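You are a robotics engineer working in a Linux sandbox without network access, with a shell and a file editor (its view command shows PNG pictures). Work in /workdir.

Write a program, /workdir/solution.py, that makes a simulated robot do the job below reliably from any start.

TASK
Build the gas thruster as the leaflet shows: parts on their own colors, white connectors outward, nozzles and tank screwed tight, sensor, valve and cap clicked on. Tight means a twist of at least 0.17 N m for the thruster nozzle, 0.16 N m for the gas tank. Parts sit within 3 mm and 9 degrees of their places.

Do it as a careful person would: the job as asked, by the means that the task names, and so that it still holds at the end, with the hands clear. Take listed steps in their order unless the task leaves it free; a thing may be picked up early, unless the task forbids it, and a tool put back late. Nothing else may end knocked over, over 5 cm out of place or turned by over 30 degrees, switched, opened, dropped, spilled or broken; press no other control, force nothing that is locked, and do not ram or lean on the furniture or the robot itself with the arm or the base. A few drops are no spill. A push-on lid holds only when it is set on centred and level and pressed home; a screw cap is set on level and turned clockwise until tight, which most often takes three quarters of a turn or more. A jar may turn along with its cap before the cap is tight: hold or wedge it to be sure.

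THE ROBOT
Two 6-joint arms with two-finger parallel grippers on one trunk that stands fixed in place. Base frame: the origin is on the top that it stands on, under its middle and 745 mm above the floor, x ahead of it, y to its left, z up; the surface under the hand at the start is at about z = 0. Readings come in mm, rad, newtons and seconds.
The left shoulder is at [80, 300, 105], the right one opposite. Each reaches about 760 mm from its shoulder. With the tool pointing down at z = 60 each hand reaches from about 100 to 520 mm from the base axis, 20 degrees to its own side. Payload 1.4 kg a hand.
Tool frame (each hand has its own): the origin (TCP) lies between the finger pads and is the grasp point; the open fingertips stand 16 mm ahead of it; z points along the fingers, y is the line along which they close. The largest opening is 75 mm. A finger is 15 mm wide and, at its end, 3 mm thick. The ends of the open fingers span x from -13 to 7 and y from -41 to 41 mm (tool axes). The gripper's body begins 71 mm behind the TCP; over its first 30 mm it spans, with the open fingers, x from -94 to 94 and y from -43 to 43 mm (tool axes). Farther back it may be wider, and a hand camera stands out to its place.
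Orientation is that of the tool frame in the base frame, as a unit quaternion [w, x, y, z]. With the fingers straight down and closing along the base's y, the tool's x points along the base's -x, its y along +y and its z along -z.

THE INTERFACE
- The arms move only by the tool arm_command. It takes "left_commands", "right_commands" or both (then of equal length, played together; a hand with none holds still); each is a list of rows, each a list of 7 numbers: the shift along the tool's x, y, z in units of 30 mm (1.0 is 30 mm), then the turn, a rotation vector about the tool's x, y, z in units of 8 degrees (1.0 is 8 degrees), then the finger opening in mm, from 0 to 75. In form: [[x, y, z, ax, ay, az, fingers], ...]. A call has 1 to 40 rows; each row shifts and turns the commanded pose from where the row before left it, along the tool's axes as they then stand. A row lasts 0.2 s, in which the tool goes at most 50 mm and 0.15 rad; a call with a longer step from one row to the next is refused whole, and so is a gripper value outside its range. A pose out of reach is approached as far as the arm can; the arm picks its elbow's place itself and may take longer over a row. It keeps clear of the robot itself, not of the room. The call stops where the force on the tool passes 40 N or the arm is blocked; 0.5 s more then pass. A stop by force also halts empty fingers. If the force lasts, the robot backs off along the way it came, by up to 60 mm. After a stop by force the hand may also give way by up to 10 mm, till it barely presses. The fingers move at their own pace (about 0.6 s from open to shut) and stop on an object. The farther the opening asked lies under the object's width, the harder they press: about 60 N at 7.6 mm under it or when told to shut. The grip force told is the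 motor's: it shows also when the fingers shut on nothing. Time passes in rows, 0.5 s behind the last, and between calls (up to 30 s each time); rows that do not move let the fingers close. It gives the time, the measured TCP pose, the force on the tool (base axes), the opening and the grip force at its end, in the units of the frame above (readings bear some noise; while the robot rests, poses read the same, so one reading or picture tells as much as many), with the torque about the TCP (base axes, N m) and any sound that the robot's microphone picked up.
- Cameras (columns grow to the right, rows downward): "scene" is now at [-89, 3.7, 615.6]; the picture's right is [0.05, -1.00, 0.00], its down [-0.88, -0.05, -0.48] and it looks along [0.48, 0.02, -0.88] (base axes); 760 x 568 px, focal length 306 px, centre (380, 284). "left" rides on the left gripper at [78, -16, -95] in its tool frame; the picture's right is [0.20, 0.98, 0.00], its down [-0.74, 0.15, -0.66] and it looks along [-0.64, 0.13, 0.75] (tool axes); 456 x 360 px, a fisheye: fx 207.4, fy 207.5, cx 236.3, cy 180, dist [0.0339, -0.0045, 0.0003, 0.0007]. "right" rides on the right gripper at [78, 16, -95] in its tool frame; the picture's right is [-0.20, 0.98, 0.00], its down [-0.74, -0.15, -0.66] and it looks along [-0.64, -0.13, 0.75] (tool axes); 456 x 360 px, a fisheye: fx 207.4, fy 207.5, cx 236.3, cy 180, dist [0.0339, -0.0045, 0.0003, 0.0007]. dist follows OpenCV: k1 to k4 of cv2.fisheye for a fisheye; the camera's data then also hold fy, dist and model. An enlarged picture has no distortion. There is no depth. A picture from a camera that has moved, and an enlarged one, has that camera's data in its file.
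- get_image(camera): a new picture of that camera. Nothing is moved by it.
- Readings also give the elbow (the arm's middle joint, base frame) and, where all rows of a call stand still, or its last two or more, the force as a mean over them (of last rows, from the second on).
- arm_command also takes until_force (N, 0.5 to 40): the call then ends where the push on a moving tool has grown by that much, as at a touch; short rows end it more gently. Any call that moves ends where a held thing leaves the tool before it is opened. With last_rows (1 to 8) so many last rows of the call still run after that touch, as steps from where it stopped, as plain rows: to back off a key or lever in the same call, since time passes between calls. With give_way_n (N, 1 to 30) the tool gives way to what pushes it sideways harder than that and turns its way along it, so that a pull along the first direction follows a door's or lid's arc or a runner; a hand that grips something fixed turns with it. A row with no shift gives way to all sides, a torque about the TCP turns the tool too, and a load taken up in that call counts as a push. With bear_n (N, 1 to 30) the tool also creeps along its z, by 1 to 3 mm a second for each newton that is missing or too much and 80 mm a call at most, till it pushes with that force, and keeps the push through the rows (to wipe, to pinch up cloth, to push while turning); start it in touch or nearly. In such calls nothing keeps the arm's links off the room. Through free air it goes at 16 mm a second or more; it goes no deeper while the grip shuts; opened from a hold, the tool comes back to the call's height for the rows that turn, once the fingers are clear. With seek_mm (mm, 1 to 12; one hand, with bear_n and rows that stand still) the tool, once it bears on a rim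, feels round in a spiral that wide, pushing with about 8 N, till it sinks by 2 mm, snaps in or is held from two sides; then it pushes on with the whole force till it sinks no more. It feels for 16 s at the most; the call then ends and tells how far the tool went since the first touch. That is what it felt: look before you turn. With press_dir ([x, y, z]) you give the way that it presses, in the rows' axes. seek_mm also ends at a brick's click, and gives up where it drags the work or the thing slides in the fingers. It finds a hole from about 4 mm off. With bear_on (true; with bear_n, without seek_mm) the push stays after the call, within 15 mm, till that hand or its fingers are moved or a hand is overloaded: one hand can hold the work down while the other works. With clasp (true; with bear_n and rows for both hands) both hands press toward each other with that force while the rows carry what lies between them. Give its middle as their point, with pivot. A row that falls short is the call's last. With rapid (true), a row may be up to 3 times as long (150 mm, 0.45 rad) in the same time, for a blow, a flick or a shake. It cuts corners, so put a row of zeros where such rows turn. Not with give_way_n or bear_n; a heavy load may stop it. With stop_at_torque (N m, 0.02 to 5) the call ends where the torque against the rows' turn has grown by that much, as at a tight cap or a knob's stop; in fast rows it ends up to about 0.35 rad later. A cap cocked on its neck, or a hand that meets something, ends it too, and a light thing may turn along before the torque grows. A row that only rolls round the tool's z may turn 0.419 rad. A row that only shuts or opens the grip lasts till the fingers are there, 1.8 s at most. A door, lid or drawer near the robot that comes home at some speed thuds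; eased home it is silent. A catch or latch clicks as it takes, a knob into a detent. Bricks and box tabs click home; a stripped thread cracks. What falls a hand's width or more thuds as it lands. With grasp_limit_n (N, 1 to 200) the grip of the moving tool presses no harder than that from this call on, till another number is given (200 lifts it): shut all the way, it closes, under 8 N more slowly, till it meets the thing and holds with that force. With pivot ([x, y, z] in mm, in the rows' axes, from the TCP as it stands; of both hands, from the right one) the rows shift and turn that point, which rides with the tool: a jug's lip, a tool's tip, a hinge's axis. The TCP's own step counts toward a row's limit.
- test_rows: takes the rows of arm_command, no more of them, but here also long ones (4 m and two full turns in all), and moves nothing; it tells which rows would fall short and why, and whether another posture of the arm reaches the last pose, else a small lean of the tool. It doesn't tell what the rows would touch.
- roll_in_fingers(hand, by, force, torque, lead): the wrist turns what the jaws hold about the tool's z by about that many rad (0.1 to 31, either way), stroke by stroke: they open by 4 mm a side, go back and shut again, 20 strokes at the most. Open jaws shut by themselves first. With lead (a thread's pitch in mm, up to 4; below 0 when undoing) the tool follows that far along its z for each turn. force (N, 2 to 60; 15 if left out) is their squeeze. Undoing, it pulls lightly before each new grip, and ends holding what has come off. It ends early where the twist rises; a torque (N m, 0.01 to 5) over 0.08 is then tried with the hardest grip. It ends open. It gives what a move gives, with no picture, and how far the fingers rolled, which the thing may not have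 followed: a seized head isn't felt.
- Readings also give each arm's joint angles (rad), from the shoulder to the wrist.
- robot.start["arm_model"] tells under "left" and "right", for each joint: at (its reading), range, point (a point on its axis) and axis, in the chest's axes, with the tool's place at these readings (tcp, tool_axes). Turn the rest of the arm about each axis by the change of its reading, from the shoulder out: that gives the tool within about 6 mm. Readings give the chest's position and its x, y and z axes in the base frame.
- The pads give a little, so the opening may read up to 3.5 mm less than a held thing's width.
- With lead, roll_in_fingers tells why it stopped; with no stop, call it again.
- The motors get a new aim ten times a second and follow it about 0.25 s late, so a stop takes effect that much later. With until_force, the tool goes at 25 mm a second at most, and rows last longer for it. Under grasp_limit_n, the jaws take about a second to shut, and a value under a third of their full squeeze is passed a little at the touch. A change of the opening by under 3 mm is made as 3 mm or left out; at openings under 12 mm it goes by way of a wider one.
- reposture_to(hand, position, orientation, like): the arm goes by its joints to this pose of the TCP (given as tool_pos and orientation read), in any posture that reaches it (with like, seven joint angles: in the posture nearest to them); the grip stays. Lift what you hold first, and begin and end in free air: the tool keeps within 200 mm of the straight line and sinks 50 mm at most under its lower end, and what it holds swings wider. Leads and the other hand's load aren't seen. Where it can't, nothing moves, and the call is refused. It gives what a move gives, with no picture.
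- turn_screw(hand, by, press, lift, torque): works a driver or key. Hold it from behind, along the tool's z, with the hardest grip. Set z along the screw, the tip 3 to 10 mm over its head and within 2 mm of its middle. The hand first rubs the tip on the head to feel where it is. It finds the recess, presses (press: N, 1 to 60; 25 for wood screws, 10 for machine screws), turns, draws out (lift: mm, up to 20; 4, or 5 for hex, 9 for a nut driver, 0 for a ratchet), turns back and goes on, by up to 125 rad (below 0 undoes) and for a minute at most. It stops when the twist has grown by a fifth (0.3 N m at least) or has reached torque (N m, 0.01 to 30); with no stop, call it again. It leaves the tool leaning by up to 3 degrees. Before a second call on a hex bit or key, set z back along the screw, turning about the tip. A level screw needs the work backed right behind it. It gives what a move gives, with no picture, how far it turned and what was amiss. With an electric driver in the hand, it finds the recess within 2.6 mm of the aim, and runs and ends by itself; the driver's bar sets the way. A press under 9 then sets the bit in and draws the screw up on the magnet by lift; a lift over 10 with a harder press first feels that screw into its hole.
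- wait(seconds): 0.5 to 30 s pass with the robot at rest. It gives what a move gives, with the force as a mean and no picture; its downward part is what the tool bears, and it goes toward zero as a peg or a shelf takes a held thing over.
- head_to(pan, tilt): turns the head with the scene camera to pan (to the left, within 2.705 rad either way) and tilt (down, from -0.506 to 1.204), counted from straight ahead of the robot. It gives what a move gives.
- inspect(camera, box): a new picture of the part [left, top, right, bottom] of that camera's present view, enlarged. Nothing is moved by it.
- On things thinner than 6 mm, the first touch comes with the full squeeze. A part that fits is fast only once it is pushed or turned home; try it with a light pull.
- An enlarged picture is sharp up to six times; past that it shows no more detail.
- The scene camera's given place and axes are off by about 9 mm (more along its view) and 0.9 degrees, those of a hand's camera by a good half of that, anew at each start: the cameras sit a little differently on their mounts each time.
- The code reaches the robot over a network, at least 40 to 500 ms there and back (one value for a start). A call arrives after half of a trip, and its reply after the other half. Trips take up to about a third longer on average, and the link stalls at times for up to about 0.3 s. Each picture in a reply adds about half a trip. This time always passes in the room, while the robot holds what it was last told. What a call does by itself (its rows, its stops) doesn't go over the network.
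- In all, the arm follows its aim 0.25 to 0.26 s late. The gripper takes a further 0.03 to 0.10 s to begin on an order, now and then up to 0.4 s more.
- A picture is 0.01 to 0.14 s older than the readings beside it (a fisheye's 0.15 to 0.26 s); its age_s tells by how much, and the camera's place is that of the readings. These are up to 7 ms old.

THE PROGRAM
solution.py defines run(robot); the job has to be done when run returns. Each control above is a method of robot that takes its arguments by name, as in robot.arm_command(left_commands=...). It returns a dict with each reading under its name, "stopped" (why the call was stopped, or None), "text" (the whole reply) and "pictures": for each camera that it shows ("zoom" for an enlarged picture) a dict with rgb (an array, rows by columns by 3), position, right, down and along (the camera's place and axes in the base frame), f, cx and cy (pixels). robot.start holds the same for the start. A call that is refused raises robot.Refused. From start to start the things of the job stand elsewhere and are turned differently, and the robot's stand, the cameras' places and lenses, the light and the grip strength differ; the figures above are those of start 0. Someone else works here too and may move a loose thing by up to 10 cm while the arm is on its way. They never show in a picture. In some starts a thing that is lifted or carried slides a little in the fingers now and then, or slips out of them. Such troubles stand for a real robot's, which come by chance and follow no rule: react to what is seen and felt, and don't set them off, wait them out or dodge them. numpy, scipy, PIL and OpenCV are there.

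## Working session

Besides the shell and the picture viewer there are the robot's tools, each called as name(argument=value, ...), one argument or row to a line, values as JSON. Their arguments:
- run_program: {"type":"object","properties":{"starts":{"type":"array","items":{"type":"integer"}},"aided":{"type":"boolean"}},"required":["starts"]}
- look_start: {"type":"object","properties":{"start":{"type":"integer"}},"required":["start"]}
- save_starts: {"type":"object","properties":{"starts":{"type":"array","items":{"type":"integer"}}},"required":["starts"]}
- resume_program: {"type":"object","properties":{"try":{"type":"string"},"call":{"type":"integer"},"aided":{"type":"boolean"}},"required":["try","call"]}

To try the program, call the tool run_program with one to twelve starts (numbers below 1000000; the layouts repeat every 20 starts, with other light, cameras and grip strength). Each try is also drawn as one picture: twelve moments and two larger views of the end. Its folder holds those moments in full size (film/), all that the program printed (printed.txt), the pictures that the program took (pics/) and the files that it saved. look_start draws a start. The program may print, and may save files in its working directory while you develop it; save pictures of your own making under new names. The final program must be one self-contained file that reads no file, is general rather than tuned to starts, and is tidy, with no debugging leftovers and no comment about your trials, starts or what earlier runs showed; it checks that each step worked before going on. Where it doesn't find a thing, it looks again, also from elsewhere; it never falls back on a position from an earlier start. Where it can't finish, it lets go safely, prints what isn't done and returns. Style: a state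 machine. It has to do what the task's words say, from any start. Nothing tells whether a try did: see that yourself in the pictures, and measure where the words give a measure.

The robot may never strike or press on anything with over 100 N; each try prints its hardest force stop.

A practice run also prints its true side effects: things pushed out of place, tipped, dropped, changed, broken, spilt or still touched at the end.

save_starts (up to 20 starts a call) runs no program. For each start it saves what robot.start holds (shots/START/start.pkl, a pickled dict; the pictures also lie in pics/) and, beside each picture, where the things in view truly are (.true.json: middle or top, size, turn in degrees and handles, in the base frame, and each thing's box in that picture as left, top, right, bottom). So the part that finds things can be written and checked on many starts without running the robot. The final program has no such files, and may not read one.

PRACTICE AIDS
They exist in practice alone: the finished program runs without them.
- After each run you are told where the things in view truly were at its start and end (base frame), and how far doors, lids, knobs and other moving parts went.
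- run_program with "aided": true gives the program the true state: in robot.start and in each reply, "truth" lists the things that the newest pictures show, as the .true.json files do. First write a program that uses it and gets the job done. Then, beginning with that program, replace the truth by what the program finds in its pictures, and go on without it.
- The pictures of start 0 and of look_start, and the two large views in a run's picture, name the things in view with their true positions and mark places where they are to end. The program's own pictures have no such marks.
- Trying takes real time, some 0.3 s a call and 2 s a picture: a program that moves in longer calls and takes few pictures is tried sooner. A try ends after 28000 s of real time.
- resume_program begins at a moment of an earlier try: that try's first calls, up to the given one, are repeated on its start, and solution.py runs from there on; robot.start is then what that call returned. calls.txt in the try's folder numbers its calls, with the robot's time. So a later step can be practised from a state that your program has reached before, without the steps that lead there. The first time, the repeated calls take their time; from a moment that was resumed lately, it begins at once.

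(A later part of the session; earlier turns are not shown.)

run_program(
  starts=[123,125,126,127,128,129,130,131,133,134,138,139],
)

```text
start 123: the program ran to its end; ended at 1799 s after 1065 calls; force stops 0; side effects: none; picture: runs/034_start123/film.png
truly, at the start (base frame, mm): thruster manifold middle [278.0, -404.0, 24.0], turned 163.0 degrees; blue valve coil middle [151.0, -248.0, 12.0], turned -70.0 degrees; blue valve coil middle [434.0, -67.0, 12.0], turned 121.0 degrees; green valve coil middle [447.0, -635.0, 12.0], turned 147.0 degrees; green valve coil middle [298.0, -550.0, 12.0], turned -24.0 degrees; bronze filter middle [364.0, -264.0, 18.0], turned -144.0 degrees; thruster nozzle middle [459.0, -168.0, 17.0], turned -149.0 degrees; thruster nozzle middle [306.0, 94.0, 17.0], turned 110.0 degrees; thruster nozzle middle [291.0, -608.0, 17.0], turned 35.0 degrees; thruster nozzle middle [392.0, -618.0, 17.0], turned -14.0 degrees; gas tank middle [438.0, -489.0, 49.0], turned 16.0 degrees; pressure sensor middle [377.0, 67.0, 17.0], turned -24.0 degrees; relief valve middle [384.0, -131.0, 14.0], turned -80.0 degrees; fill port cap middle [206.0, -237.0, 10.0], turned -120.0 degrees; scorched rotor middle [245.0, 330.0, 8.0], turned -90.0 degrees; leaflet middle [464.0, 580.0, 133.0], turned -90.0 degrees
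truly, at the end (base frame, mm): thruster manifold middle [277.0, -401.0, 24.0], turned 159.0 degrees; blue valve coil middle [324.0, -467.0, 26.0], turned -21.0 degrees; blue valve coil middle [355.0, -384.0, 26.0], turned -22.0 degrees; green valve coil middle [199.0, -419.0, 26.0], turned 159.0 degrees; green valve coil middle [230.0, -337.0, 26.0], turned 159.0 degrees; heater collar middle [277.0, -401.0, 50.0], turned -165.0 degrees; thruster nozzle middle [350.0, -382.0, 55.0], turned -9.0 degrees; thruster nozzle middle [203.0, -420.0, 55.0], turned -3.0 degrees; thruster nozzle middle [235.0, -338.0, 55.0], turned -151.0 degrees; thruster nozzle middle [319.0, -465.0, 55.0], turned -171.0 degrees; gas tank middle [277.0, -401.0, 63.0], turned 86.0 degrees; pressure sensor middle [312.0, -361.0, 31.0], turned -105.0 degrees; relief valve middle [259.0, -448.0, 28.0], turned -160.0 degrees; fill port cap middle [277.0, -348.0, 24.0], turned -140.0 degrees; scorched rotor middle [245.0, 330.0, 8.0], turned -90.0 degrees; leaflet middle [464.0, 580.0, 133.0], turned -90.0 degrees
Trouble: the blue coil or something by it is in the way of the fingers.
Trouble: the blue coil did not come between the fingers.
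Trouble: the blue coil or something by it is in the way of the fingers.
The thruster is built.

start 125: the program ran to its end; ended at 1751 s after 893 calls; force stops 1, the hardest at 43 N; side effects: none; picture: runs/034_start125/film.png
truly, at the start (base frame, mm): thruster manifold middle [216.0, -169.0, 24.0], turned 126.0 degrees; blue valve coil middle [-28.0, 98.0, 12.0], turned -34.0 degrees; blue valve coil middle [386.0, -52.0, 12.0], turned 81.0 degrees; green valve coil middle [560.0, -320.0, 12.0], turned 164.0 degrees; green valve coil middle [447.0, -396.0, 12.0], turned -33.0 degrees; bronze filter middle [267.0, -16.0, 18.0], turned -165.0 degrees; heater collar middle [649.0, -272.0, 14.0], turned -98.0 degrees; thruster nozzle middle [491.0, -111.0, 17.0], turned 25.0 degrees; thruster nozzle middle [339.0, -106.0, 17.0], turned 125.0 degrees; thruster nozzle middle [323.0, -29.0, 17.0], turned 117.0 degrees; thruster nozzle middle [405.0, -242.0, 17.0], turned -123.0 degrees; gas tank middle [346.0, -383.0, 49.0], turned -41.0 degrees; pressure sensor middle [502.0, -214.0, 17.0], turned 38.0 degrees; relief valve middle [310.0, 114.0, 14.0], turned 169.0 degrees; fill port cap middle [428.0, -321.0, 10.0], turned -48.0 degrees; leaflet middle [549.0, 61.0, 133.0], turned -45.0 degrees
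truly, at the end (base frame, mm): thruster manifold middle [215.0, -165.0, 24.0], turned 124.0 degrees; blue valve coil middle [288.0, -196.0, 26.0], turned -56.0 degrees; blue valve coil middle [215.0, -245.0, 26.0], turned -57.0 degrees; green valve coil middle [214.0, -85.0, 26.0], turned 123.0 degrees; green valve coil middle [142.0, -135.0, 26.0], turned 123.0 degrees; bronze filter middle [215.0, -166.0, 32.0], turned -130.0 degrees; heater collar middle [215.0, -166.0, 50.0], turned -92.0 degrees; thruster nozzle middle [144.0, -138.0, 55.0], turned -142.0 degrees; thruster nozzle middle [286.0, -192.0, 55.0], turned -128.0 degrees; thruster nozzle middle [217.0, -89.0, 55.0], turned -104.0 degrees; thruster nozzle middle [212.0, -241.0, 55.0], turned 39.0 degrees; gas tank middle [215.0, -165.0, 63.0], turned -171.0 degrees; pressure sensor middle [267.0, -153.0, 31.0], turned -91.0 degrees; relief valve middle [173.0, -193.0, 28.0], turned -95.0 degrees; fill port cap middle [246.0, -122.0, 24.0], turned -42.0 degrees; leaflet middle [549.0, 61.0, 133.0], turned -45.0 degrees
Trouble: the left arm stopped: stopped in row 1 (left hand): the force on the tool passed its limit at 43 N (the readings are from after the stop); the commanded pose is now the measured one.
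Trouble: the blue coil or something by it is in the way of the fingers.
Trouble: the left arm fell short.
Trouble: the left arm fell short.
The thruster is built.

start 126: the program ran to its end; ended at 2076 s after 1205 calls; force stops 0; side effects: none; picture: runs/034_start126/film.png
truly, at the start (base frame, mm): thruster manifold middle [178.0, 125.0, 24.0], turned 47.0 degrees; blue valve coil middle [435.0, 76.0, 12.0], turned -103.0 degrees; blue valve coil middle [310.0, 300.0, 12.0], turned 155.0 degrees; green valve coil middle [164.0, -241.0, 12.0], turned -111.0 degrees; green valve coil middle [346.0, -332.0, 12.0], turned 118.0 degrees; bronze filter middle [328.0, 383.0, 18.0], turned -131.0 degrees; heater collar middle [124.0, -163.0, 14.0], turned -160.0 degrees; thruster nozzle middle [377.0, 266.0, 17.0], turned 172.0 degrees; thruster nozzle middle [313.0, 546.0, 17.0], turned 173.0 degrees; thruster nozzle middle [342.0, 42.0, 17.0], turned -85.0 degrees; thruster nozzle middle [362.0, 121.0, 17.0], turned 131.0 degrees; gas tank middle [464.0, -213.0, 49.0], turned 180.0 degrees; pressure sensor middle [446.0, 278.0, 17.0], turned -142.0 degrees; fill port cap middle [334.0, -225.0, 10.0], turned -105.0 degrees; leaflet middle [579.0, 103.0, 133.0], turned -89.0 degrees; yellow plug middle [243.0, -588.0, 7.0], turned -90.0 degrees
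truly, at the end (base frame, mm): thruster manifold middle [177.0, 124.0, 24.0], turned 45.0 degrees; blue valve coil middle [99.0, 108.0, 26.0], turned -136.0 degrees; blue valve coil middle [160.0, 46.0, 26.0], turned -138.0 degrees; green valve coil middle [192.0, 202.0, 26.0], turned 44.0 degrees; green valve coil middle [254.0, 140.0, 26.0], turned 46.0 degrees; bronze filter middle [177.0, 124.0, 32.0], turned 168.0 degrees; heater collar middle [177.0, 125.0, 50.0], turned -11.0 degrees; thruster nozzle middle [252.0, 137.0, 55.0], turned -163.0 degrees; thruster nozzle middle [164.0, 49.0, 55.0], turned 167.0 degrees; thruster nozzle middle [102.0, 111.0, 55.0], turned 33.0 degrees; thruster nozzle middle [189.0, 199.0, 55.0], turned -171.0 degrees; gas tank middle [177.0, 124.0, 63.0], turned -76.0 degrees; pressure sensor middle [199.0, 75.0, 31.0], turned 10.0 degrees; relief valve middle [141.0, 159.0, 28.0], turned -86.0 degrees; fill port cap middle [225.0, 102.0, 24.0], turned 149.0 degrees; yellow plug middle [243.0, -588.0, 7.0], turned -90.0 degrees
Trouble: the green coil has left the fingers.
The thruster is built.

start 127: the program ran to its end; ended at 1254 s after 805 calls; force stops 0; side effects: none; picture: runs/034_start127/film.png
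truly, at the start (base frame, mm): thruster manifold middle [400.0, 210.0, 24.0], turned 9.0 degrees; blue valve coil middle [339.0, 595.0, 12.0], turned -39.0 degrees; blue valve coil middle [411.0, 349.0, 12.0], turned -101.0 degrees; green valve coil middle [239.0, 58.0, 12.0], turned 133.0 degrees; green valve coil middle [237.0, 129.0, 12.0], turned 9.0 degrees; bronze filter middle [263.0, 400.0, 18.0], turned 20.0 degrees; heater collar middle [111.0, -36.0, 14.0], turned 104.0 degrees; thruster nozzle middle [308.0, 93.0, 17.0], turned -139.0 degrees; thruster nozzle middle [382.0, 428.0, 17.0], turned 33.0 degrees; thruster nozzle middle [141.0, 103.0, 17.0], turned 148.0 degrees; thruster nozzle middle [368.0, 59.0, 17.0], turned 124.0 degrees; gas tank middle [454.0, 24.0, 49.0], turned -134.0 degrees; pressure sensor middle [496.0, 437.0, 17.0], turned -154.0 degrees; relief valve middle [261.0, 319.0, 14.0], turned -151.0 degrees; fill port cap middle [253.0, 197.0, 10.0], turned 120.0 degrees; leaflet middle [629.0, 170.0, 133.0], turned -90.0 degrees
truly, at the end (base frame, mm): thruster manifold middle [397.0, 211.0, 24.0], turned 8.0 degrees; blue valve coil middle [337.0, 158.0, 26.0], turned -173.0 degrees; blue valve coil middle [325.0, 245.0, 26.0], turned -173.0 degrees; green valve coil middle [469.0, 177.0, 26.0], turned 8.0 degrees; green valve coil middle [457.0, 263.0, 26.0], turned 7.0 degrees; bronze filter middle [398.0, 211.0, 32.0], turned -31.0 degrees; heater collar middle [397.0, 211.0, 50.0], turned -98.0 degrees; thruster nozzle middle [330.0, 246.0, 55.0], turned -30.0 degrees; thruster nozzle middle [465.0, 176.0, 55.0], turned 64.0 degrees; thruster nozzle middle [452.0, 263.0, 55.0], turned -71.0 degrees; thruster nozzle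 middle [342.0, 159.0, 55.0], turned -137.0 degrees; gas tank middle [397.0, 211.0, 63.0], turned -46.0 degrees; pressure sensor middle [386.0, 159.0, 31.0], turned 110.0 degrees; relief valve middle [390.0, 260.0, 28.0], turned -81.0 degrees; fill port cap middle [423.0, 164.0, 24.0], turned 98.0 degrees; yellow plug middle [293.0, -538.0, 7.0], turned -90.0 degrees
Trouble: the nozzle is not where it was.
The thruster is built.

start 128: the program ran to its end; ended at 1516 s after 823 calls; force stops 0; side effects: none; picture: runs/034_start128/film.png
truly, at the start (base frame, mm): thruster manifold middle [302.0, -285.0, 24.0], turned 126.0 degrees; blue valve coil middle [229.0, -29.0, 12.0], turned -95.0 degrees; blue valve coil middle [259.0, 26.0, 12.0], turned 42.0 degrees; green valve coil middle [445.0, -98.0, 12.0], turned 161.0 degrees; green valve coil middle [452.0, -530.0, 12.0], turned 12.0 degrees; bronze filter middle [462.0, -214.0, 18.0], turned 130.0 degrees; heater collar middle [667.0, -307.0, 14.0], turned 166.0 degrees; thruster nozzle middle [400.0, -148.0, 17.0], turned -70.0 degrees; thruster nozzle middle [241.0, -170.0, 17.0], turned -133.0 degrees; thruster nozzle middle [529.0, -255.0, 17.0], turned -33.0 degrees; thruster nozzle middle [386.0, -196.0, 17.0], turned -43.0 degrees; gas tank middle [564.0, -427.0, 49.0], turned -1.0 degrees; pressure sensor middle [371.0, -50.0, 17.0], turned -5.0 degrees; relief valve middle [308.0, 77.0, 14.0], turned 0.0 degrees; fill port cap middle [469.0, -366.0, 10.0], turned 86.0 degrees; leaflet middle [602.0, -6.0, 133.0], turned -46.0 degrees
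truly, at the end (base frame, mm): thruster manifold middle [301.0, -282.0, 24.0], turned 123.0 degrees; blue valve coil middle [374.0, -314.0, 26.0], turned -57.0 degrees; blue valve coil middle [300.0, -362.0, 26.0], turned -58.0 degrees; green valve coil middle [227.0, -251.0, 26.0], turned 122.0 degrees; green valve coil middle [301.0, -203.0, 26.0], turned 124.0 degrees; bronze filter middle [301.0, -282.0, 32.0], turned 59.0 degrees; heater collar middle [301.0, -282.0, 50.0], turned 170.0 degrees; thruster nozzle middle [298.0, -358.0, 55.0], turned -137.0 degrees; thruster nozzle middle [303.0, -206.0, 55.0], turned -69.0 degrees; thruster nozzle middle [371.0, -310.0, 55.0], turned -64.0 degrees; thruster nozzle middle [230.0, -255.0, 55.0], turned -41.0 degrees; gas tank middle [301.0, -282.0, 63.0], turned 78.0 degrees; pressure sensor middle [353.0, -271.0, 31.0], turned -31.0 degrees; relief valve middle [259.0, -310.0, 28.0], turned -132.0 degrees; fill port cap middle [332.0, -239.0, 24.0], turned -30.0 degrees
Trouble: the nozzle is not where it was.
The thruster is built.

start 129: the program ran to its end; ended at 1569 s after 847 calls; force stops 0; side effects: none; picture: runs/034_start129/film.png
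truly, at the start (base frame, mm): thruster manifold middle [386.0, -145.0, 24.0], turned -42.0 degrees; blue valve coil middle [231.0, -144.0, 12.0], turned -80.0 degrees; blue valve coil middle [70.0, -109.0, 12.0], turned -109.0 degrees; green valve coil middle [308.0, -263.0, 12.0], turned 158.0 degrees; green valve coil middle [487.0, -409.0, 12.0], turned -62.0 degrees; bronze filter middle [144.0, -96.0, 18.0], turned 174.0 degrees; heater collar middle [525.0, -330.0, 14.0], turned -20.0 degrees; thruster nozzle middle [260.0, 27.0, 17.0], turned 42.0 degrees; thruster nozzle middle [114.0, -64.0, 17.0], turned -169.0 degrees; thruster nozzle middle [592.0, -202.0, 17.0], turned -74.0 degrees; thruster nozzle middle [642.0, -271.0, 17.0], turned -51.0 degrees; gas tank middle [721.0, -239.0, 49.0], turned 153.0 degrees; pressure sensor middle [347.0, -8.0, 17.0], turned -144.0 degrees; relief valve middle [254.0, -204.0, 14.0], turned -172.0 degrees; fill port cap middle [562.0, -149.0, 10.0], turned 69.0 degrees; leaflet middle [549.0, 58.0, 133.0], turned -46.0 degrees
truly, at the end (base frame, mm): thruster manifold middle [383.0, -146.0, 24.0], turned -47.0 degrees; blue valve coil middle [305.0, -128.0, 26.0], turned 133.0 degrees; blue valve coil middle [370.0, -68.0, 26.0], turned 132.0 degrees; green valve coil middle [460.0, -165.0, 26.0], turned -47.0 degrees; green valve coil middle [389.0, -225.0, 26.0], turned -137.0 degrees; heater collar middle [383.0, -147.0, 50.0], turned -53.0 degrees; thruster nozzle middle [392.0, -222.0, 55.0], turned 54.0 degrees; thruster nozzle middle [373.0, -71.0, 55.0], turned -143.0 degrees; thruster nozzle middle [308.0, -131.0, 55.0], turned 25.0 degrees; thruster nozzle middle [457.0, -162.0, 55.0], turned 21.0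 degrees; gas tank middle [383.0, -146.0, 63.0], turned -119.0 degrees; pressure sensor middle [333.0, -166.0, 31.0], turned 63.0 degrees; relief valve middle [419.0, -113.0, 28.0], turned -130.0 degrees; fill port cap middle [359.0, -194.0, 24.0], turned 141.0 degrees
The thruster is built.

start 130: the program ran to its end; ended at 1715 s after 1089 calls; force stops 0; side effects: none; picture: runs/034_start130/film.png
truly, at the start (base frame, mm): thruster manifold middle [228.0, 195.0, 24.0], turned 169.0 degrees; blue valve coil middle [626.0, 140.0, 12.0], turned 111.0 degrees; blue valve coil middle [404.0, 260.0, 12.0], turned 46.0 degrees; green valve coil middle [350.0, 312.0, 12.0], turned 37.0 degrees; green valve coil middle [92.0, -77.0, 12.0], turned -4.0 degrees; bronze filter middle [455.0, 375.0, 18.0], turned -139.0 degrees; heater collar middle [8.0, -120.0, 14.0], turned -68.0 degrees; thruster nozzle middle [513.0, 250.0, 17.0], turned 102.0 degrees; thruster nozzle middle [447.0, 297.0, 17.0], turned -53.0 degrees; thruster nozzle middle [213.0, -92.0, 17.0], turned -132.0 degrees; thruster nozzle middle [246.0, -3.0, 17.0], turned 42.0 degrees; gas tank middle [117.0, 23.0, 49.0], turned 25.0 degrees; pressure sensor middle [463.0, 132.0, 17.0], turned 65.0 degrees; relief valve middle [625.0, 228.0, 14.0], turned -73.0 degrees; fill port cap middle [391.0, 139.0, 10.0], turned -26.0 degrees; leaflet middle [458.0, -75.0, 133.0], turned -134.0 degrees
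truly, at the end (base frame, mm): thruster manifold middle [230.0, 197.0, 24.0], turned 168.0 degrees; blue valve coil middle [286.0, 140.0, 26.0], turned -13.0 degrees; blue valve coil middle [303.0, 226.0, 26.0], turned -12.0 degrees; green valve coil middle [174.0, 253.0, 26.0], turned 168.0 degrees; green valve coil middle [156.0, 167.0, 26.0], turned 168.0 degrees; bronze filter middle [229.0, 196.0, 32.0], turned -151.0 degrees; heater collar middle [230.0, 197.0, 50.0], turned 131.0 degrees; thruster nozzle middle [178.0, 252.0, 55.0], turned -106.0 degrees; thruster nozzle middle [299.0, 227.0, 55.0], turned 84.0 degrees; thruster nozzle middle [160.0, 166.0, 55.0], turned 3.0 degrees; thruster nozzle middle [281.0, 141.0, 55.0], turned -166.0 degrees; gas tank middle [230.0, 197.0, 63.0], turned 133.0 degrees; pressure sensor middle [258.0, 242.0, 31.0], turned -67.0 degrees; relief valve middle [220.0, 148.0, 28.0], turned -175.0 degrees; fill port cap middle [221.0, 250.0, 24.0], turned 38.0 degrees; leaflet middle [458.0, -75.0, 133.0], turned -134.0 degrees
Trouble: the left arm fell short.
Trouble: the blue coil is not where it was.
Trouble: the left arm cannot reach that far.
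Trouble: the nozzle has left the fingers.
The thruster is built.

start 131: the program ran to its end; ended at 1491 s after 853 calls; force stops 0; side effects: none; picture: runs/034_start131/film.png
truly, at the start (base frame, mm): thruster manifold middle [332.0, -96.0, 24.0], turned -49.0 degrees; blue valve coil middle [238.0, -195.0, 12.0], turned 37.0 degrees; blue valve coil middle [143.0, -167.0, 12.0], turned 94.0 degrees; green valve coil middle [505.0, -133.0, 12.0], turned 56.0 degrees; green valve coil middle [327.0, -316.0, 12.0], turned 171.0 degrees; bronze filter middle [61.0, -119.0, 18.0], turned 1.0 degrees; heater collar middle [500.0, -249.0, 14.0], turned 56.0 degrees; thruster nozzle middle [306.0, 50.0, 17.0], turned -12.0 degrees; thruster nozzle middle [365.0, 19.0, 17.0], turned 138.0 degrees; thruster nozzle middle [410.0, -8.0, 17.0], turned -1.0 degrees; thruster nozzle middle [309.0, -422.0, 17.0], turned -114.0 degrees; gas tank middle [658.0, -260.0, 49.0], turned 107.0 degrees; pressure sensor middle [291.0, 112.0, 17.0], turned -58.0 degrees; relief valve middle [135.0, 174.0, 14.0], turned 151.0 degrees; fill port cap middle [389.0, -197.0, 10.0], turned 152.0 degrees; leaflet middle [549.0, 59.0, 133.0], turned -45.0 degrees
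truly, at the end (base frame, mm): thruster manifold middle [328.0, -96.0, 24.0], turned -53.0 degrees; blue valve coil middle [253.0, -70.0, 26.0], turned 128.0 degrees; blue valve coil middle [323.0, -16.0, 26.0], turned 127.0 degrees; green valve coil middle [334.0, -175.0, 26.0], turned -52.0 degrees; green valve coil middle [403.0, -123.0, 26.0], turned -55.0 degrees; heater collar middle [328.0, -96.0, 50.0], turned 154.0 degrees; thruster nozzle middle [326.0, -20.0, 55.0], turned -22.0 degrees; thruster nozzle middle [401.0, -118.0, 55.0], turned 143.0 degrees; thruster nozzle middle [331.0, -172.0, 55.0], turned -67.0 degrees; thruster nozzle middle [256.0, -73.0, 55.0], turned 28.0 degrees; gas tank middle [328.0, -96.0, 63.0], turned -156.0 degrees; pressure sensor middle [277.0, -111.0, 31.0], turned -66.0 degrees; relief valve middle [368.0, -65.0, 28.0], turned -142.0 degrees; fill port cap middle [300.0, -141.0, 24.0], turned -50.0 degrees; leaflet middle [549.0, 59.0, 133.0], turned -45.0 degrees
Trouble: the nozzle is not where it was.
The thruster is built.

start 133: the program ran to its end; ended at 2066 s after 1098 calls; force stops 0; side effects: none; picture: runs/034_start133/film.png
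truly, at the start (base frame, mm): thruster manifold middle [481.0, -216.0, 24.0], turned 24.0 degrees; blue valve coil middle [264.0, -57.0, 12.0], turned 77.0 degrees; blue valve coil middle [318.0, -116.0, 12.0], turned -44.0 degrees; green valve coil middle [544.0, -405.0, 12.0], turned 172.0 degrees; green valve coil middle [753.0, -423.0, 12.0], turned 71.0 degrees; bronze filter middle [294.0, 89.0, 18.0], turned 129.0 degrees; heater collar middle [789.0, -226.0, 14.0], turned 66.0 degrees; thruster nozzle middle [395.0, -394.0, 17.0], turned -3.0 degrees; thruster nozzle middle [165.0, -16.0, 17.0], turned -149.0 degrees; thruster nozzle middle [342.0, -282.0, 17.0], turned 19.0 degrees; thruster nozzle middle [446.0, -483.0, 17.0], turned -115.0 degrees; gas tank middle [614.0, -548.0, 49.0], turned -116.0 degrees; pressure sensor middle [297.0, -318.0, 17.0], turned -58.0 degrees; relief valve middle [422.0, -68.0, 14.0], turned -101.0 degrees; fill port cap middle [385.0, -98.0, 10.0], turned 170.0 degrees; leaflet middle [563.0, 26.0, 133.0], turned -43.0 degrees
truly, at the end (base frame, mm): thruster manifold middle [478.0, -213.0, 24.0], turned 25.0 degrees; blue valve coil middle [436.0, -281.0, 26.0], turned -156.0 degrees; blue valve coil middle [399.0, -201.0, 26.0], turned -156.0 degrees; green valve coil middle [521.0, -145.0, 26.0], turned 24.0 degrees; green valve coil middle [557.0, -225.0, 26.0], turned 26.0 degrees; bronze filter middle [479.0, -212.0, 32.0], turned 78.0 degrees; heater collar middle [479.0, -213.0, 50.0], turned -76.0 degrees; thruster nozzle middle [516.0, -147.0, 55.0], turned 51.0 degrees; thruster nozzle middle [440.0, -279.0, 55.0], turned -143.0 degrees; thruster nozzle middle [404.0, -199.0, 55.0], turned 118.0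 degrees; thruster nozzle middle [553.0, -227.0, 55.0], turned -49.0 degrees; gas tank middle [478.0, -213.0, 63.0], turned -17.0 degrees; pressure sensor middle [482.0, -266.0, 31.0], turned -33.0 degrees; relief valve middle [457.0, -167.0, 28.0], turned -137.0 degrees; fill port cap middle [516.0, -250.0, 24.0], turned 16.0 degrees; leaflet middle [-153.0, 526.0, 133.0], turned -45.0 degrees
Trouble: the collar had to be drawn over the table.
Trouble: the green coil had to be drawn over the table.
Trouble: the collar had to be drawn over the table.
Trouble: the green coil sticks 14 mm over its seat.
The thruster is built.

start 134: the program ran to its end; ended at 1494 s after 871 calls; force stops 0; side effects: none; picture: runs/034_start134/film.png
truly, at the start (base frame, mm): thruster manifold middle [344.0, -141.0, 24.0], turned -43.0 degrees; blue valve coil middle [301.0, 77.0, 12.0], turned 60.0 degrees; blue valve coil middle [361.0, -16.0, 12.0], turned -135.0 degrees; green valve coil middle [243.0, -255.0, 12.0], turned 105.0 degrees; green valve coil middle [276.0, -376.0, 12.0], turned 150.0 degrees; bronze filter middle [144.0, -118.0, 18.0], turned 154.0 degrees; heater collar middle [509.0, -286.0, 14.0], turned -105.0 degrees; thruster nozzle middle [179.0, 227.0, 17.0], turned 5.0 degrees; thruster nozzle middle [247.0, -36.0, 17.0], turned -90.0 degrees; thruster nozzle middle [337.0, -387.0, 17.0], turned -128.0 degrees; thruster nozzle middle [380.0, -316.0, 17.0], turned 160.0 degrees; gas tank middle [604.0, -350.0, 49.0], turned -120.0 degrees; pressure sensor middle [106.0, -80.0, 17.0], turned 57.0 degrees; relief valve middle [292.0, -15.0, 14.0], turned -66.0 degrees; fill port cap middle [207.0, -59.0, 10.0], turned -38.0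 degrees; leaflet middle [551.0, 40.0, 133.0], turned -49.0 degrees
truly, at the end (base frame, mm): thruster manifold middle [341.0, -150.0, 24.0], turned -52.0 degrees; blue valve coil middle [335.0, -71.0, 26.0], turned 128.0 degrees; blue valve coil middle [266.0, -125.0, 26.0], turned 127.0 degrees; green valve coil middle [347.0, -229.0, 26.0], turned -53.0 degrees; green valve coil middle [417.0, -175.0, 26.0], turned -53.0 degrees; heater collar middle [341.0, -150.0, 50.0], turned -96.0 degrees; thruster nozzle middle [414.0, -172.0, 55.0], turned -20.0 degrees; thruster nozzle middle [345.0, -226.0, 55.0], turned -19.0 degrees; thruster nozzle middle [338.0, -74.0, 55.0], turned -6.0 degrees; thruster nozzle middle [268.0, -128.0, 55.0], turned -88.0 degrees; gas tank middle [341.0, -150.0, 63.0], turned -36.0 degrees; pressure sensor middle [290.0, -166.0, 31.0], turned -69.0 degrees; relief valve middle [381.0, -119.0, 28.0], turned -56.0 degrees; fill port cap middle [313.0, -196.0, 24.0], turned 30.0 degrees; scorched rotor middle [-166.0, 230.0, 8.0], turned -45.0 degrees
Trouble: the green coil is not where it was.
Trouble: the blue coil lies another way than it seemed.
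The thruster is built.

start 138: the program ran to its end; ended at 1936 s after 1151 calls; force stops 0; side effects: none; picture: runs/034_start138/film.png
truly, at the start (base frame, mm): thruster manifold middle [495.0, -248.0, 24.0], turned -136.0 degrees; blue valve coil middle [501.0, -89.0, 12.0], turned 49.0 degrees; blue valve coil middle [273.0, -81.0, 12.0], turned 22.0 degrees; green valve coil middle [411.0, -484.0, 12.0], turned -97.0 degrees; green valve coil middle [615.0, -195.0, 12.0], turned -87.0 degrees; bronze filter middle [362.0, -25.0, 18.0], turned 179.0 degrees; heater collar middle [524.0, -465.0, 14.0], turned 100.0 degrees; thruster nozzle middle [401.0, -381.0, 17.0], turned -173.0 degrees; thruster nozzle middle [356.0, 159.0, 17.0], turned -174.0 degrees; thruster nozzle middle [204.0, -74.0, 17.0], turned 125.0 degrees; thruster nozzle middle [361.0, -341.0, 17.0], turned -37.0 degrees; gas tank middle [730.0, -325.0, 49.0], turned -113.0 degrees; pressure sensor middle [432.0, -35.0, 17.0], turned -162.0 degrees; relief valve middle [322.0, -59.0, 14.0], turned -91.0 degrees; fill port cap middle [650.0, -397.0, 10.0], turned -109.0 degrees; leaflet middle [607.0, -1.0, 133.0], turned -45.0 degrees
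truly, at the end (base frame, mm): thruster manifold middle [490.0, -250.0, 24.0], turned -139.0 degrees; blue valve coil middle [568.0, -239.0, 26.0], turned 42.0 degrees; blue valve coil middle [510.0, -173.0, 26.0], turned 41.0 degrees; green valve coil middle [411.0, -261.0, 26.0], turned -140.0 degrees; green valve coil middle [469.0, -327.0, 26.0], turned -139.0 degrees; bronze filter middle [489.0, -250.0, 32.0], turned -49.0 degrees; heater collar middle [489.0, -250.0, 50.0], turned 95.0 degrees; thruster nozzle middle [472.0, -324.0, 55.0], turned -116.0 degrees; thruster nozzle middle [565.0, -242.0, 55.0], turned 154.0 degrees; thruster nozzle middle [414.0, -258.0, 55.0], turned 111.0 degrees; thruster nozzle middle [507.0, -176.0, 55.0], turned 6.0 degrees; gas tank middle [490.0, -250.0, 63.0], turned -41.0 degrees; pressure sensor middle [471.0, -200.0, 31.0], turned -45.0 degrees; relief valve middle [523.0, -288.0, 28.0], turned -93.0 degrees; fill port cap middle [442.0, -225.0, 25.0], turned -63.0 degrees; leaflet middle [-153.0, 526.0, 133.0], turned -45.0 degrees
Trouble: the nozzle is not where it was.
Trouble: the cap does not click.
Trouble: the cap does not click.
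Trouble: the collar is not home.
The thruster is built.

start 139: the program ran to its end; ended at 1786 s after 982 calls; force stops 1, the hardest at 40 N; side effects: none; picture: runs/034_start139/film.png
truly, at the start (base frame, mm): thruster manifold middle [432.0, -321.0, 24.0], turned 37.0 degrees; blue valve coil middle [247.0, -185.0, 12.0], turned 157.0 degrees; blue valve coil middle [231.0, -279.0, 12.0], turned 53.0 degrees; green valve coil middle [198.0, -149.0, 12.0], turned -20.0 degrees; green valve coil middle [293.0, -302.0, 12.0], turned -135.0 degrees; bronze filter middle [107.0, -53.0, 18.0], turned 31.0 degrees; heater collar middle [571.0, -248.0, 14.0], turned 145.0 degrees; thruster nozzle middle [531.0, -139.0, 17.0], turned 142.0 degrees; thruster nozzle middle [349.0, -23.0, 17.0], turned -107.0 degrees; thruster nozzle middle [546.0, -471.0, 17.0], turned -95.0 degrees; gas tank middle [412.0, -111.0, 49.0], turned -110.0 degrees; pressure sensor middle [290.0, 3.0, 17.0], turned 140.0 degrees; relief valve middle [78.0, -128.0, 14.0], turned 47.0 degrees; fill port cap middle [650.0, -427.0, 10.0], turned -78.0 degrees; leaflet middle [595.0, 5.0, 133.0], turned -45.0 degrees
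truly, at the end (base frame, mm): thruster manifold middle [433.0, -318.0, 24.0], turned 35.0 degrees; blue valve coil middle [354.0, -321.0, 26.0], turned -145.0 degrees; blue valve coil middle [404.0, -392.0, 26.0], turned -145.0 degrees; green valve coil middle [462.0, -245.0, 26.0], turned 37.0 degrees; green valve coil middle [512.0, -317.0, 26.0], turned 35.0 degrees; heater collar middle [433.0, -319.0, 50.0], turned 121.0 degrees; thruster nozzle middle [357.0, -318.0, 55.0], turned -116.0 degrees; thruster nozzle middle [407.0, -390.0, 55.0], turned 175.0 degrees; thruster nozzle middle [509.0, -319.0, 55.0], turned -34.0 degrees; thruster nozzle middle [459.0, -247.0, 55.0], turned -43.0 degrees; gas tank middle [433.0, -318.0, 63.0], turned -90.0 degrees; pressure sensor middle [446.0, -370.0, 31.0], turned 177.0 degrees; relief valve middle [404.0, -277.0, 28.0], turned -67.0 degrees; scorched rotor middle [-131.0, 194.0, 8.0], turned -45.0 degrees; leaflet middle [-153.0, 526.0, 133.0], turned -45.0 degrees
Trouble: the nozzle is not where it was.
The thruster is built.
```

```bash
cd /workdir; ls; ls runs | tail -30; wc -l src/*; cat dev/lg.sh; cat dev/mk.sh
```

```text
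dev
pics
runs
shots
solution.py
src
src_old
start0
027_start93
028_start65
029_start65
030_start65
031_start65
032_start0
033_start100
033_start101
033_start102
033_start104
033_start105
033_start106
033_start110
033_start112
033_start113
033_start115
033_start116
033_start117
034_start123
034_start125
034_start126
034_start127
034_start128
034_start129
034_start130
034_start131
034_start133
034_start134
034_start138
034_start139
    19 src/00_header.py
    72 src/10_geometry.py
   199 src/20_shapes.py
   214 src/25_parts.py
   171 src/30_vision.py
   120 src/40_kinematics.py
   278 src/50_robot.py
   224 src/60_world.py
   104 src/65_sighting.py
   210 src/70_survey.py
   364 src/80_planning.py
   177 src/85_handling.py
   138 src/87_fitting.py
   231 src/90_job.py
  2521 total
#!/bin/bash
# lg.sh DIR FROM TO [width]: log lines of these calls, without the state names
awk -v a=$2 -v b=$3 '{n=substr($1,2)+0; if(n>=a&&n<=b) print}' /workdir/runs/$1/log.txt | grep -v "== " | sed 's/  */ /g; s/ local .*//' | cut -c1-${4:-190}
#!/bin/bash
cd /workdir; cat src/*.py "$@" > solution.py && (cd /tmp && python3 -c "import sys; sys.path.insert(0,'/workdir'); import solution" ) && wc -l solution.py
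```

```bash
cd /workdir; cat src/87_fitting.py
```

```text
# ---------------------------------------------------------------- fitting

CLICK_FORCES = (11, 17, 23, 28, 32)  # N
THREAD = 4 * math.tau  # from the first bite until a nozzle or the tank is tight
FINE_TURN = math.radians(7)
RESISTING, TIGHT = 0.18, 0.31  # N m as it is read, which is with up to 0.11 of the joints' friction


def seated_tool(arm, manifold, seat):
    return manifold @ seat.home @ inverse(arm.grip)


def line_up(world, arm, seat):
    """Hold the load over its seat and look at both; gives the tool's pose with the load at home."""
    for _ in range(3):
        if not check_load(world, arm):
            raise Trouble(f"the {seat.kind.name} does not sit in the fingers as it should")
        target = seated_tool(arm, check(world, arm, world.manifold), seat)
        if arm.distance(shifted(target, seat.entry * UP)) < 6:
            break
        arm.slide(shifted(target, seat.entry * UP), rest=2)
    return target


def wiggle(arm, target, reach):
    """Bear lightly and lead the load to and fro across the target, so that it drops into place."""
    middle = np.array([*-(foot_offset(arm, target) + arm.lead[:3])[:2], -TOUCH - arm.lead[2]])
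    corners = [middle, *(middle + reach * heading(reach + 2.42 * index) for index in range(7)), middle]
    points = np.vstack([np.linspace(first, last, 4)[1:] for first, last in zip(corners, corners[1:])])
    turns = 0.09 * (not arm.load.kind.round) * np.sin(np.linspace(0, 2 * math.tau, len(points)))
    arm.nudge(*[np.array([*point, 0, 0, turn]) for point, turn in zip(points, turns)])


def enter(world, arm, seat):
    """Lower the load onto its stem or stud, or into its bore, as far as it goes freely."""
    target = line_up(world, arm, seat)
    hover = shifted(target, (seat.guide + 3.5) * UP)
    arm.slide(hover, 4.0)
    arm.settle(hover, 0.6, 3)
    height, reach = sink(arm, target, seat.loose - 7, first=8), 7.0
    while height > seat.loose + 2.5:
        if seat.loose and not seat.pitch and reach > 8:
            break
        if reach > 10:
            if height < seat.loose + (4 if seat.kind.round else 8):
                break
            raise Trouble(f"the {seat.kind.name} sticks {height:.0f} mm over its seat")
        wiggle(arm, target, reach)
        if foot_offset(arm, target)[2] < height - 1.3:
            target = shifted(target, foot_offset(arm, target) * (1, 1, 0))
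            height, reach = sink(arm, target, seat.loose - 7), 7.0
        else:
            reach += 1.0


def comes_off(arm):
    """Try the load with a light pull; if it follows, it stays lifted."""
    arm.take_aim()
    tool, joints = arm.tool, arm.joints
    arm.slide(shifted(tool, 6 * UP), 2.0, rest=1)
    if arm.tool[2, 3] > tool[2, 3] + 3:
        return True
    arm.ease_to(joints)
    return False


def click(arm, snaps):
    """Press the load home, harder by degrees, until a snap more is heard or it holds against a pull."""
    joints, foot = arm.joints, arm.load.frame[:3, 3]
    for force in CLICK_FORCES:
        if arm.rig.snaps > snaps or arm.ease_to(joints + arm.yielding(foot, force), rest=2)["stopped"]:
            break
    if arm.rig.snaps == snaps and comes_off(arm):
        raise Trouble(f"the {arm.load.kind.name} does not click")


class Stroke:
    """The tool's way clockwise round the axis of the part that it holds."""

    def __init__(self, arm, hold):
        self.arm, self.part, self.length, self.pitch = arm, arm.load, hold.stroke, hold.seat.pitch
        self.axis, self.start = self.part.frame[:3, 3], shifted(arm.tool, -self.drop)
        self.swept = 0.0

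    @property
    def drop(self):
        return -self.pitch * min(self.part.screwed, THREAD) / math.tau * UP

    def postures(self, angle, depth=0.0):
        turns = np.linspace(self.swept, angle, math.ceil(abs(angle - self.swept) / 0.14 + 1e-3) + 1)[1:]
        return self.arm.trace([pose(self.axis + self.drop - depth * UP) @ upright(0, 0, 0, -turn)
                               @ pose(-self.axis) @ self.start for turn in turns])

    def advance(self, step, depth=0.0, force=0.0):
        """Turn the part on, aiming some mm too deep or bearing down with a force; gives the twist."""
        angle = min(self.swept + step, self.length + 0.5 * FINE_TURN)
        postures = self.postures(angle, depth) + self.arm.yielding(self.axis, force)
        if np.abs(postures[0] - self.arm.aim)[:5].max() > 0.04:
            self.arm.ease_to(self.arm.joints + self.arm.yielding(self.axis, force))
        self.arm.move(postures, rest=2 * (force > 0))
        swept = angle + wrap(-yaw_of(self.arm.tool @ inverse(self.start)) - angle)
        self.part.screwed, self.swept = self.part.screwed + swept - self.swept, swept
        return self.arm.reading("wrist_torque")[2]

    def begin_again(self, hold):
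        """Open the fingers, turn back and grip anew."""
        let_go(self.arm, hold.opening)
        self.arm.move(self.postures(0.0))
        self.swept = 0.0
        close_on(self.arm, self.part, hold.grasp)


def screw(arm, hold):
    """Turn the load down its thread: by whole strokes at first, then in steps until it holds fast.

    Toward the end the hand bears down, so that the manifold does not turn along."""
    arm.take_aim()
    part, stroke, firm = arm.load, Stroke(arm, hold), 0
    force = 3.0 if part.kind is TANK else 9.0
    limit = max(part.screwed, THREAD) + 1.5 * math.tau
    while part.screwed < limit:
        left = THREAD - part.screwed
        if stroke.swept > stroke.length - FINE_TURN:
            stroke.begin_again(hold)
        elif part.screwed < 2:
            stroke.advance(stroke.length, depth=7)
            if part.screwed >= 2 and comes_off(arm):
                raise Trouble(f"the thread of the {part.kind.name} does not take")
        elif left > 1.2 * math.tau:
            stroke.advance(stroke.length, depth=2)
        else:
            twist = stroke.advance(0.7 * FINE_TURN if firm else max(left / 5, FINE_TURN), force=force)
            firm = firm + (1 if twist > TIGHT else 0.1) if twist > RESISTING else 0
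            if firm >= 2:
                return
    raise Trouble(f"the {part.kind.name} does not come tight")
```

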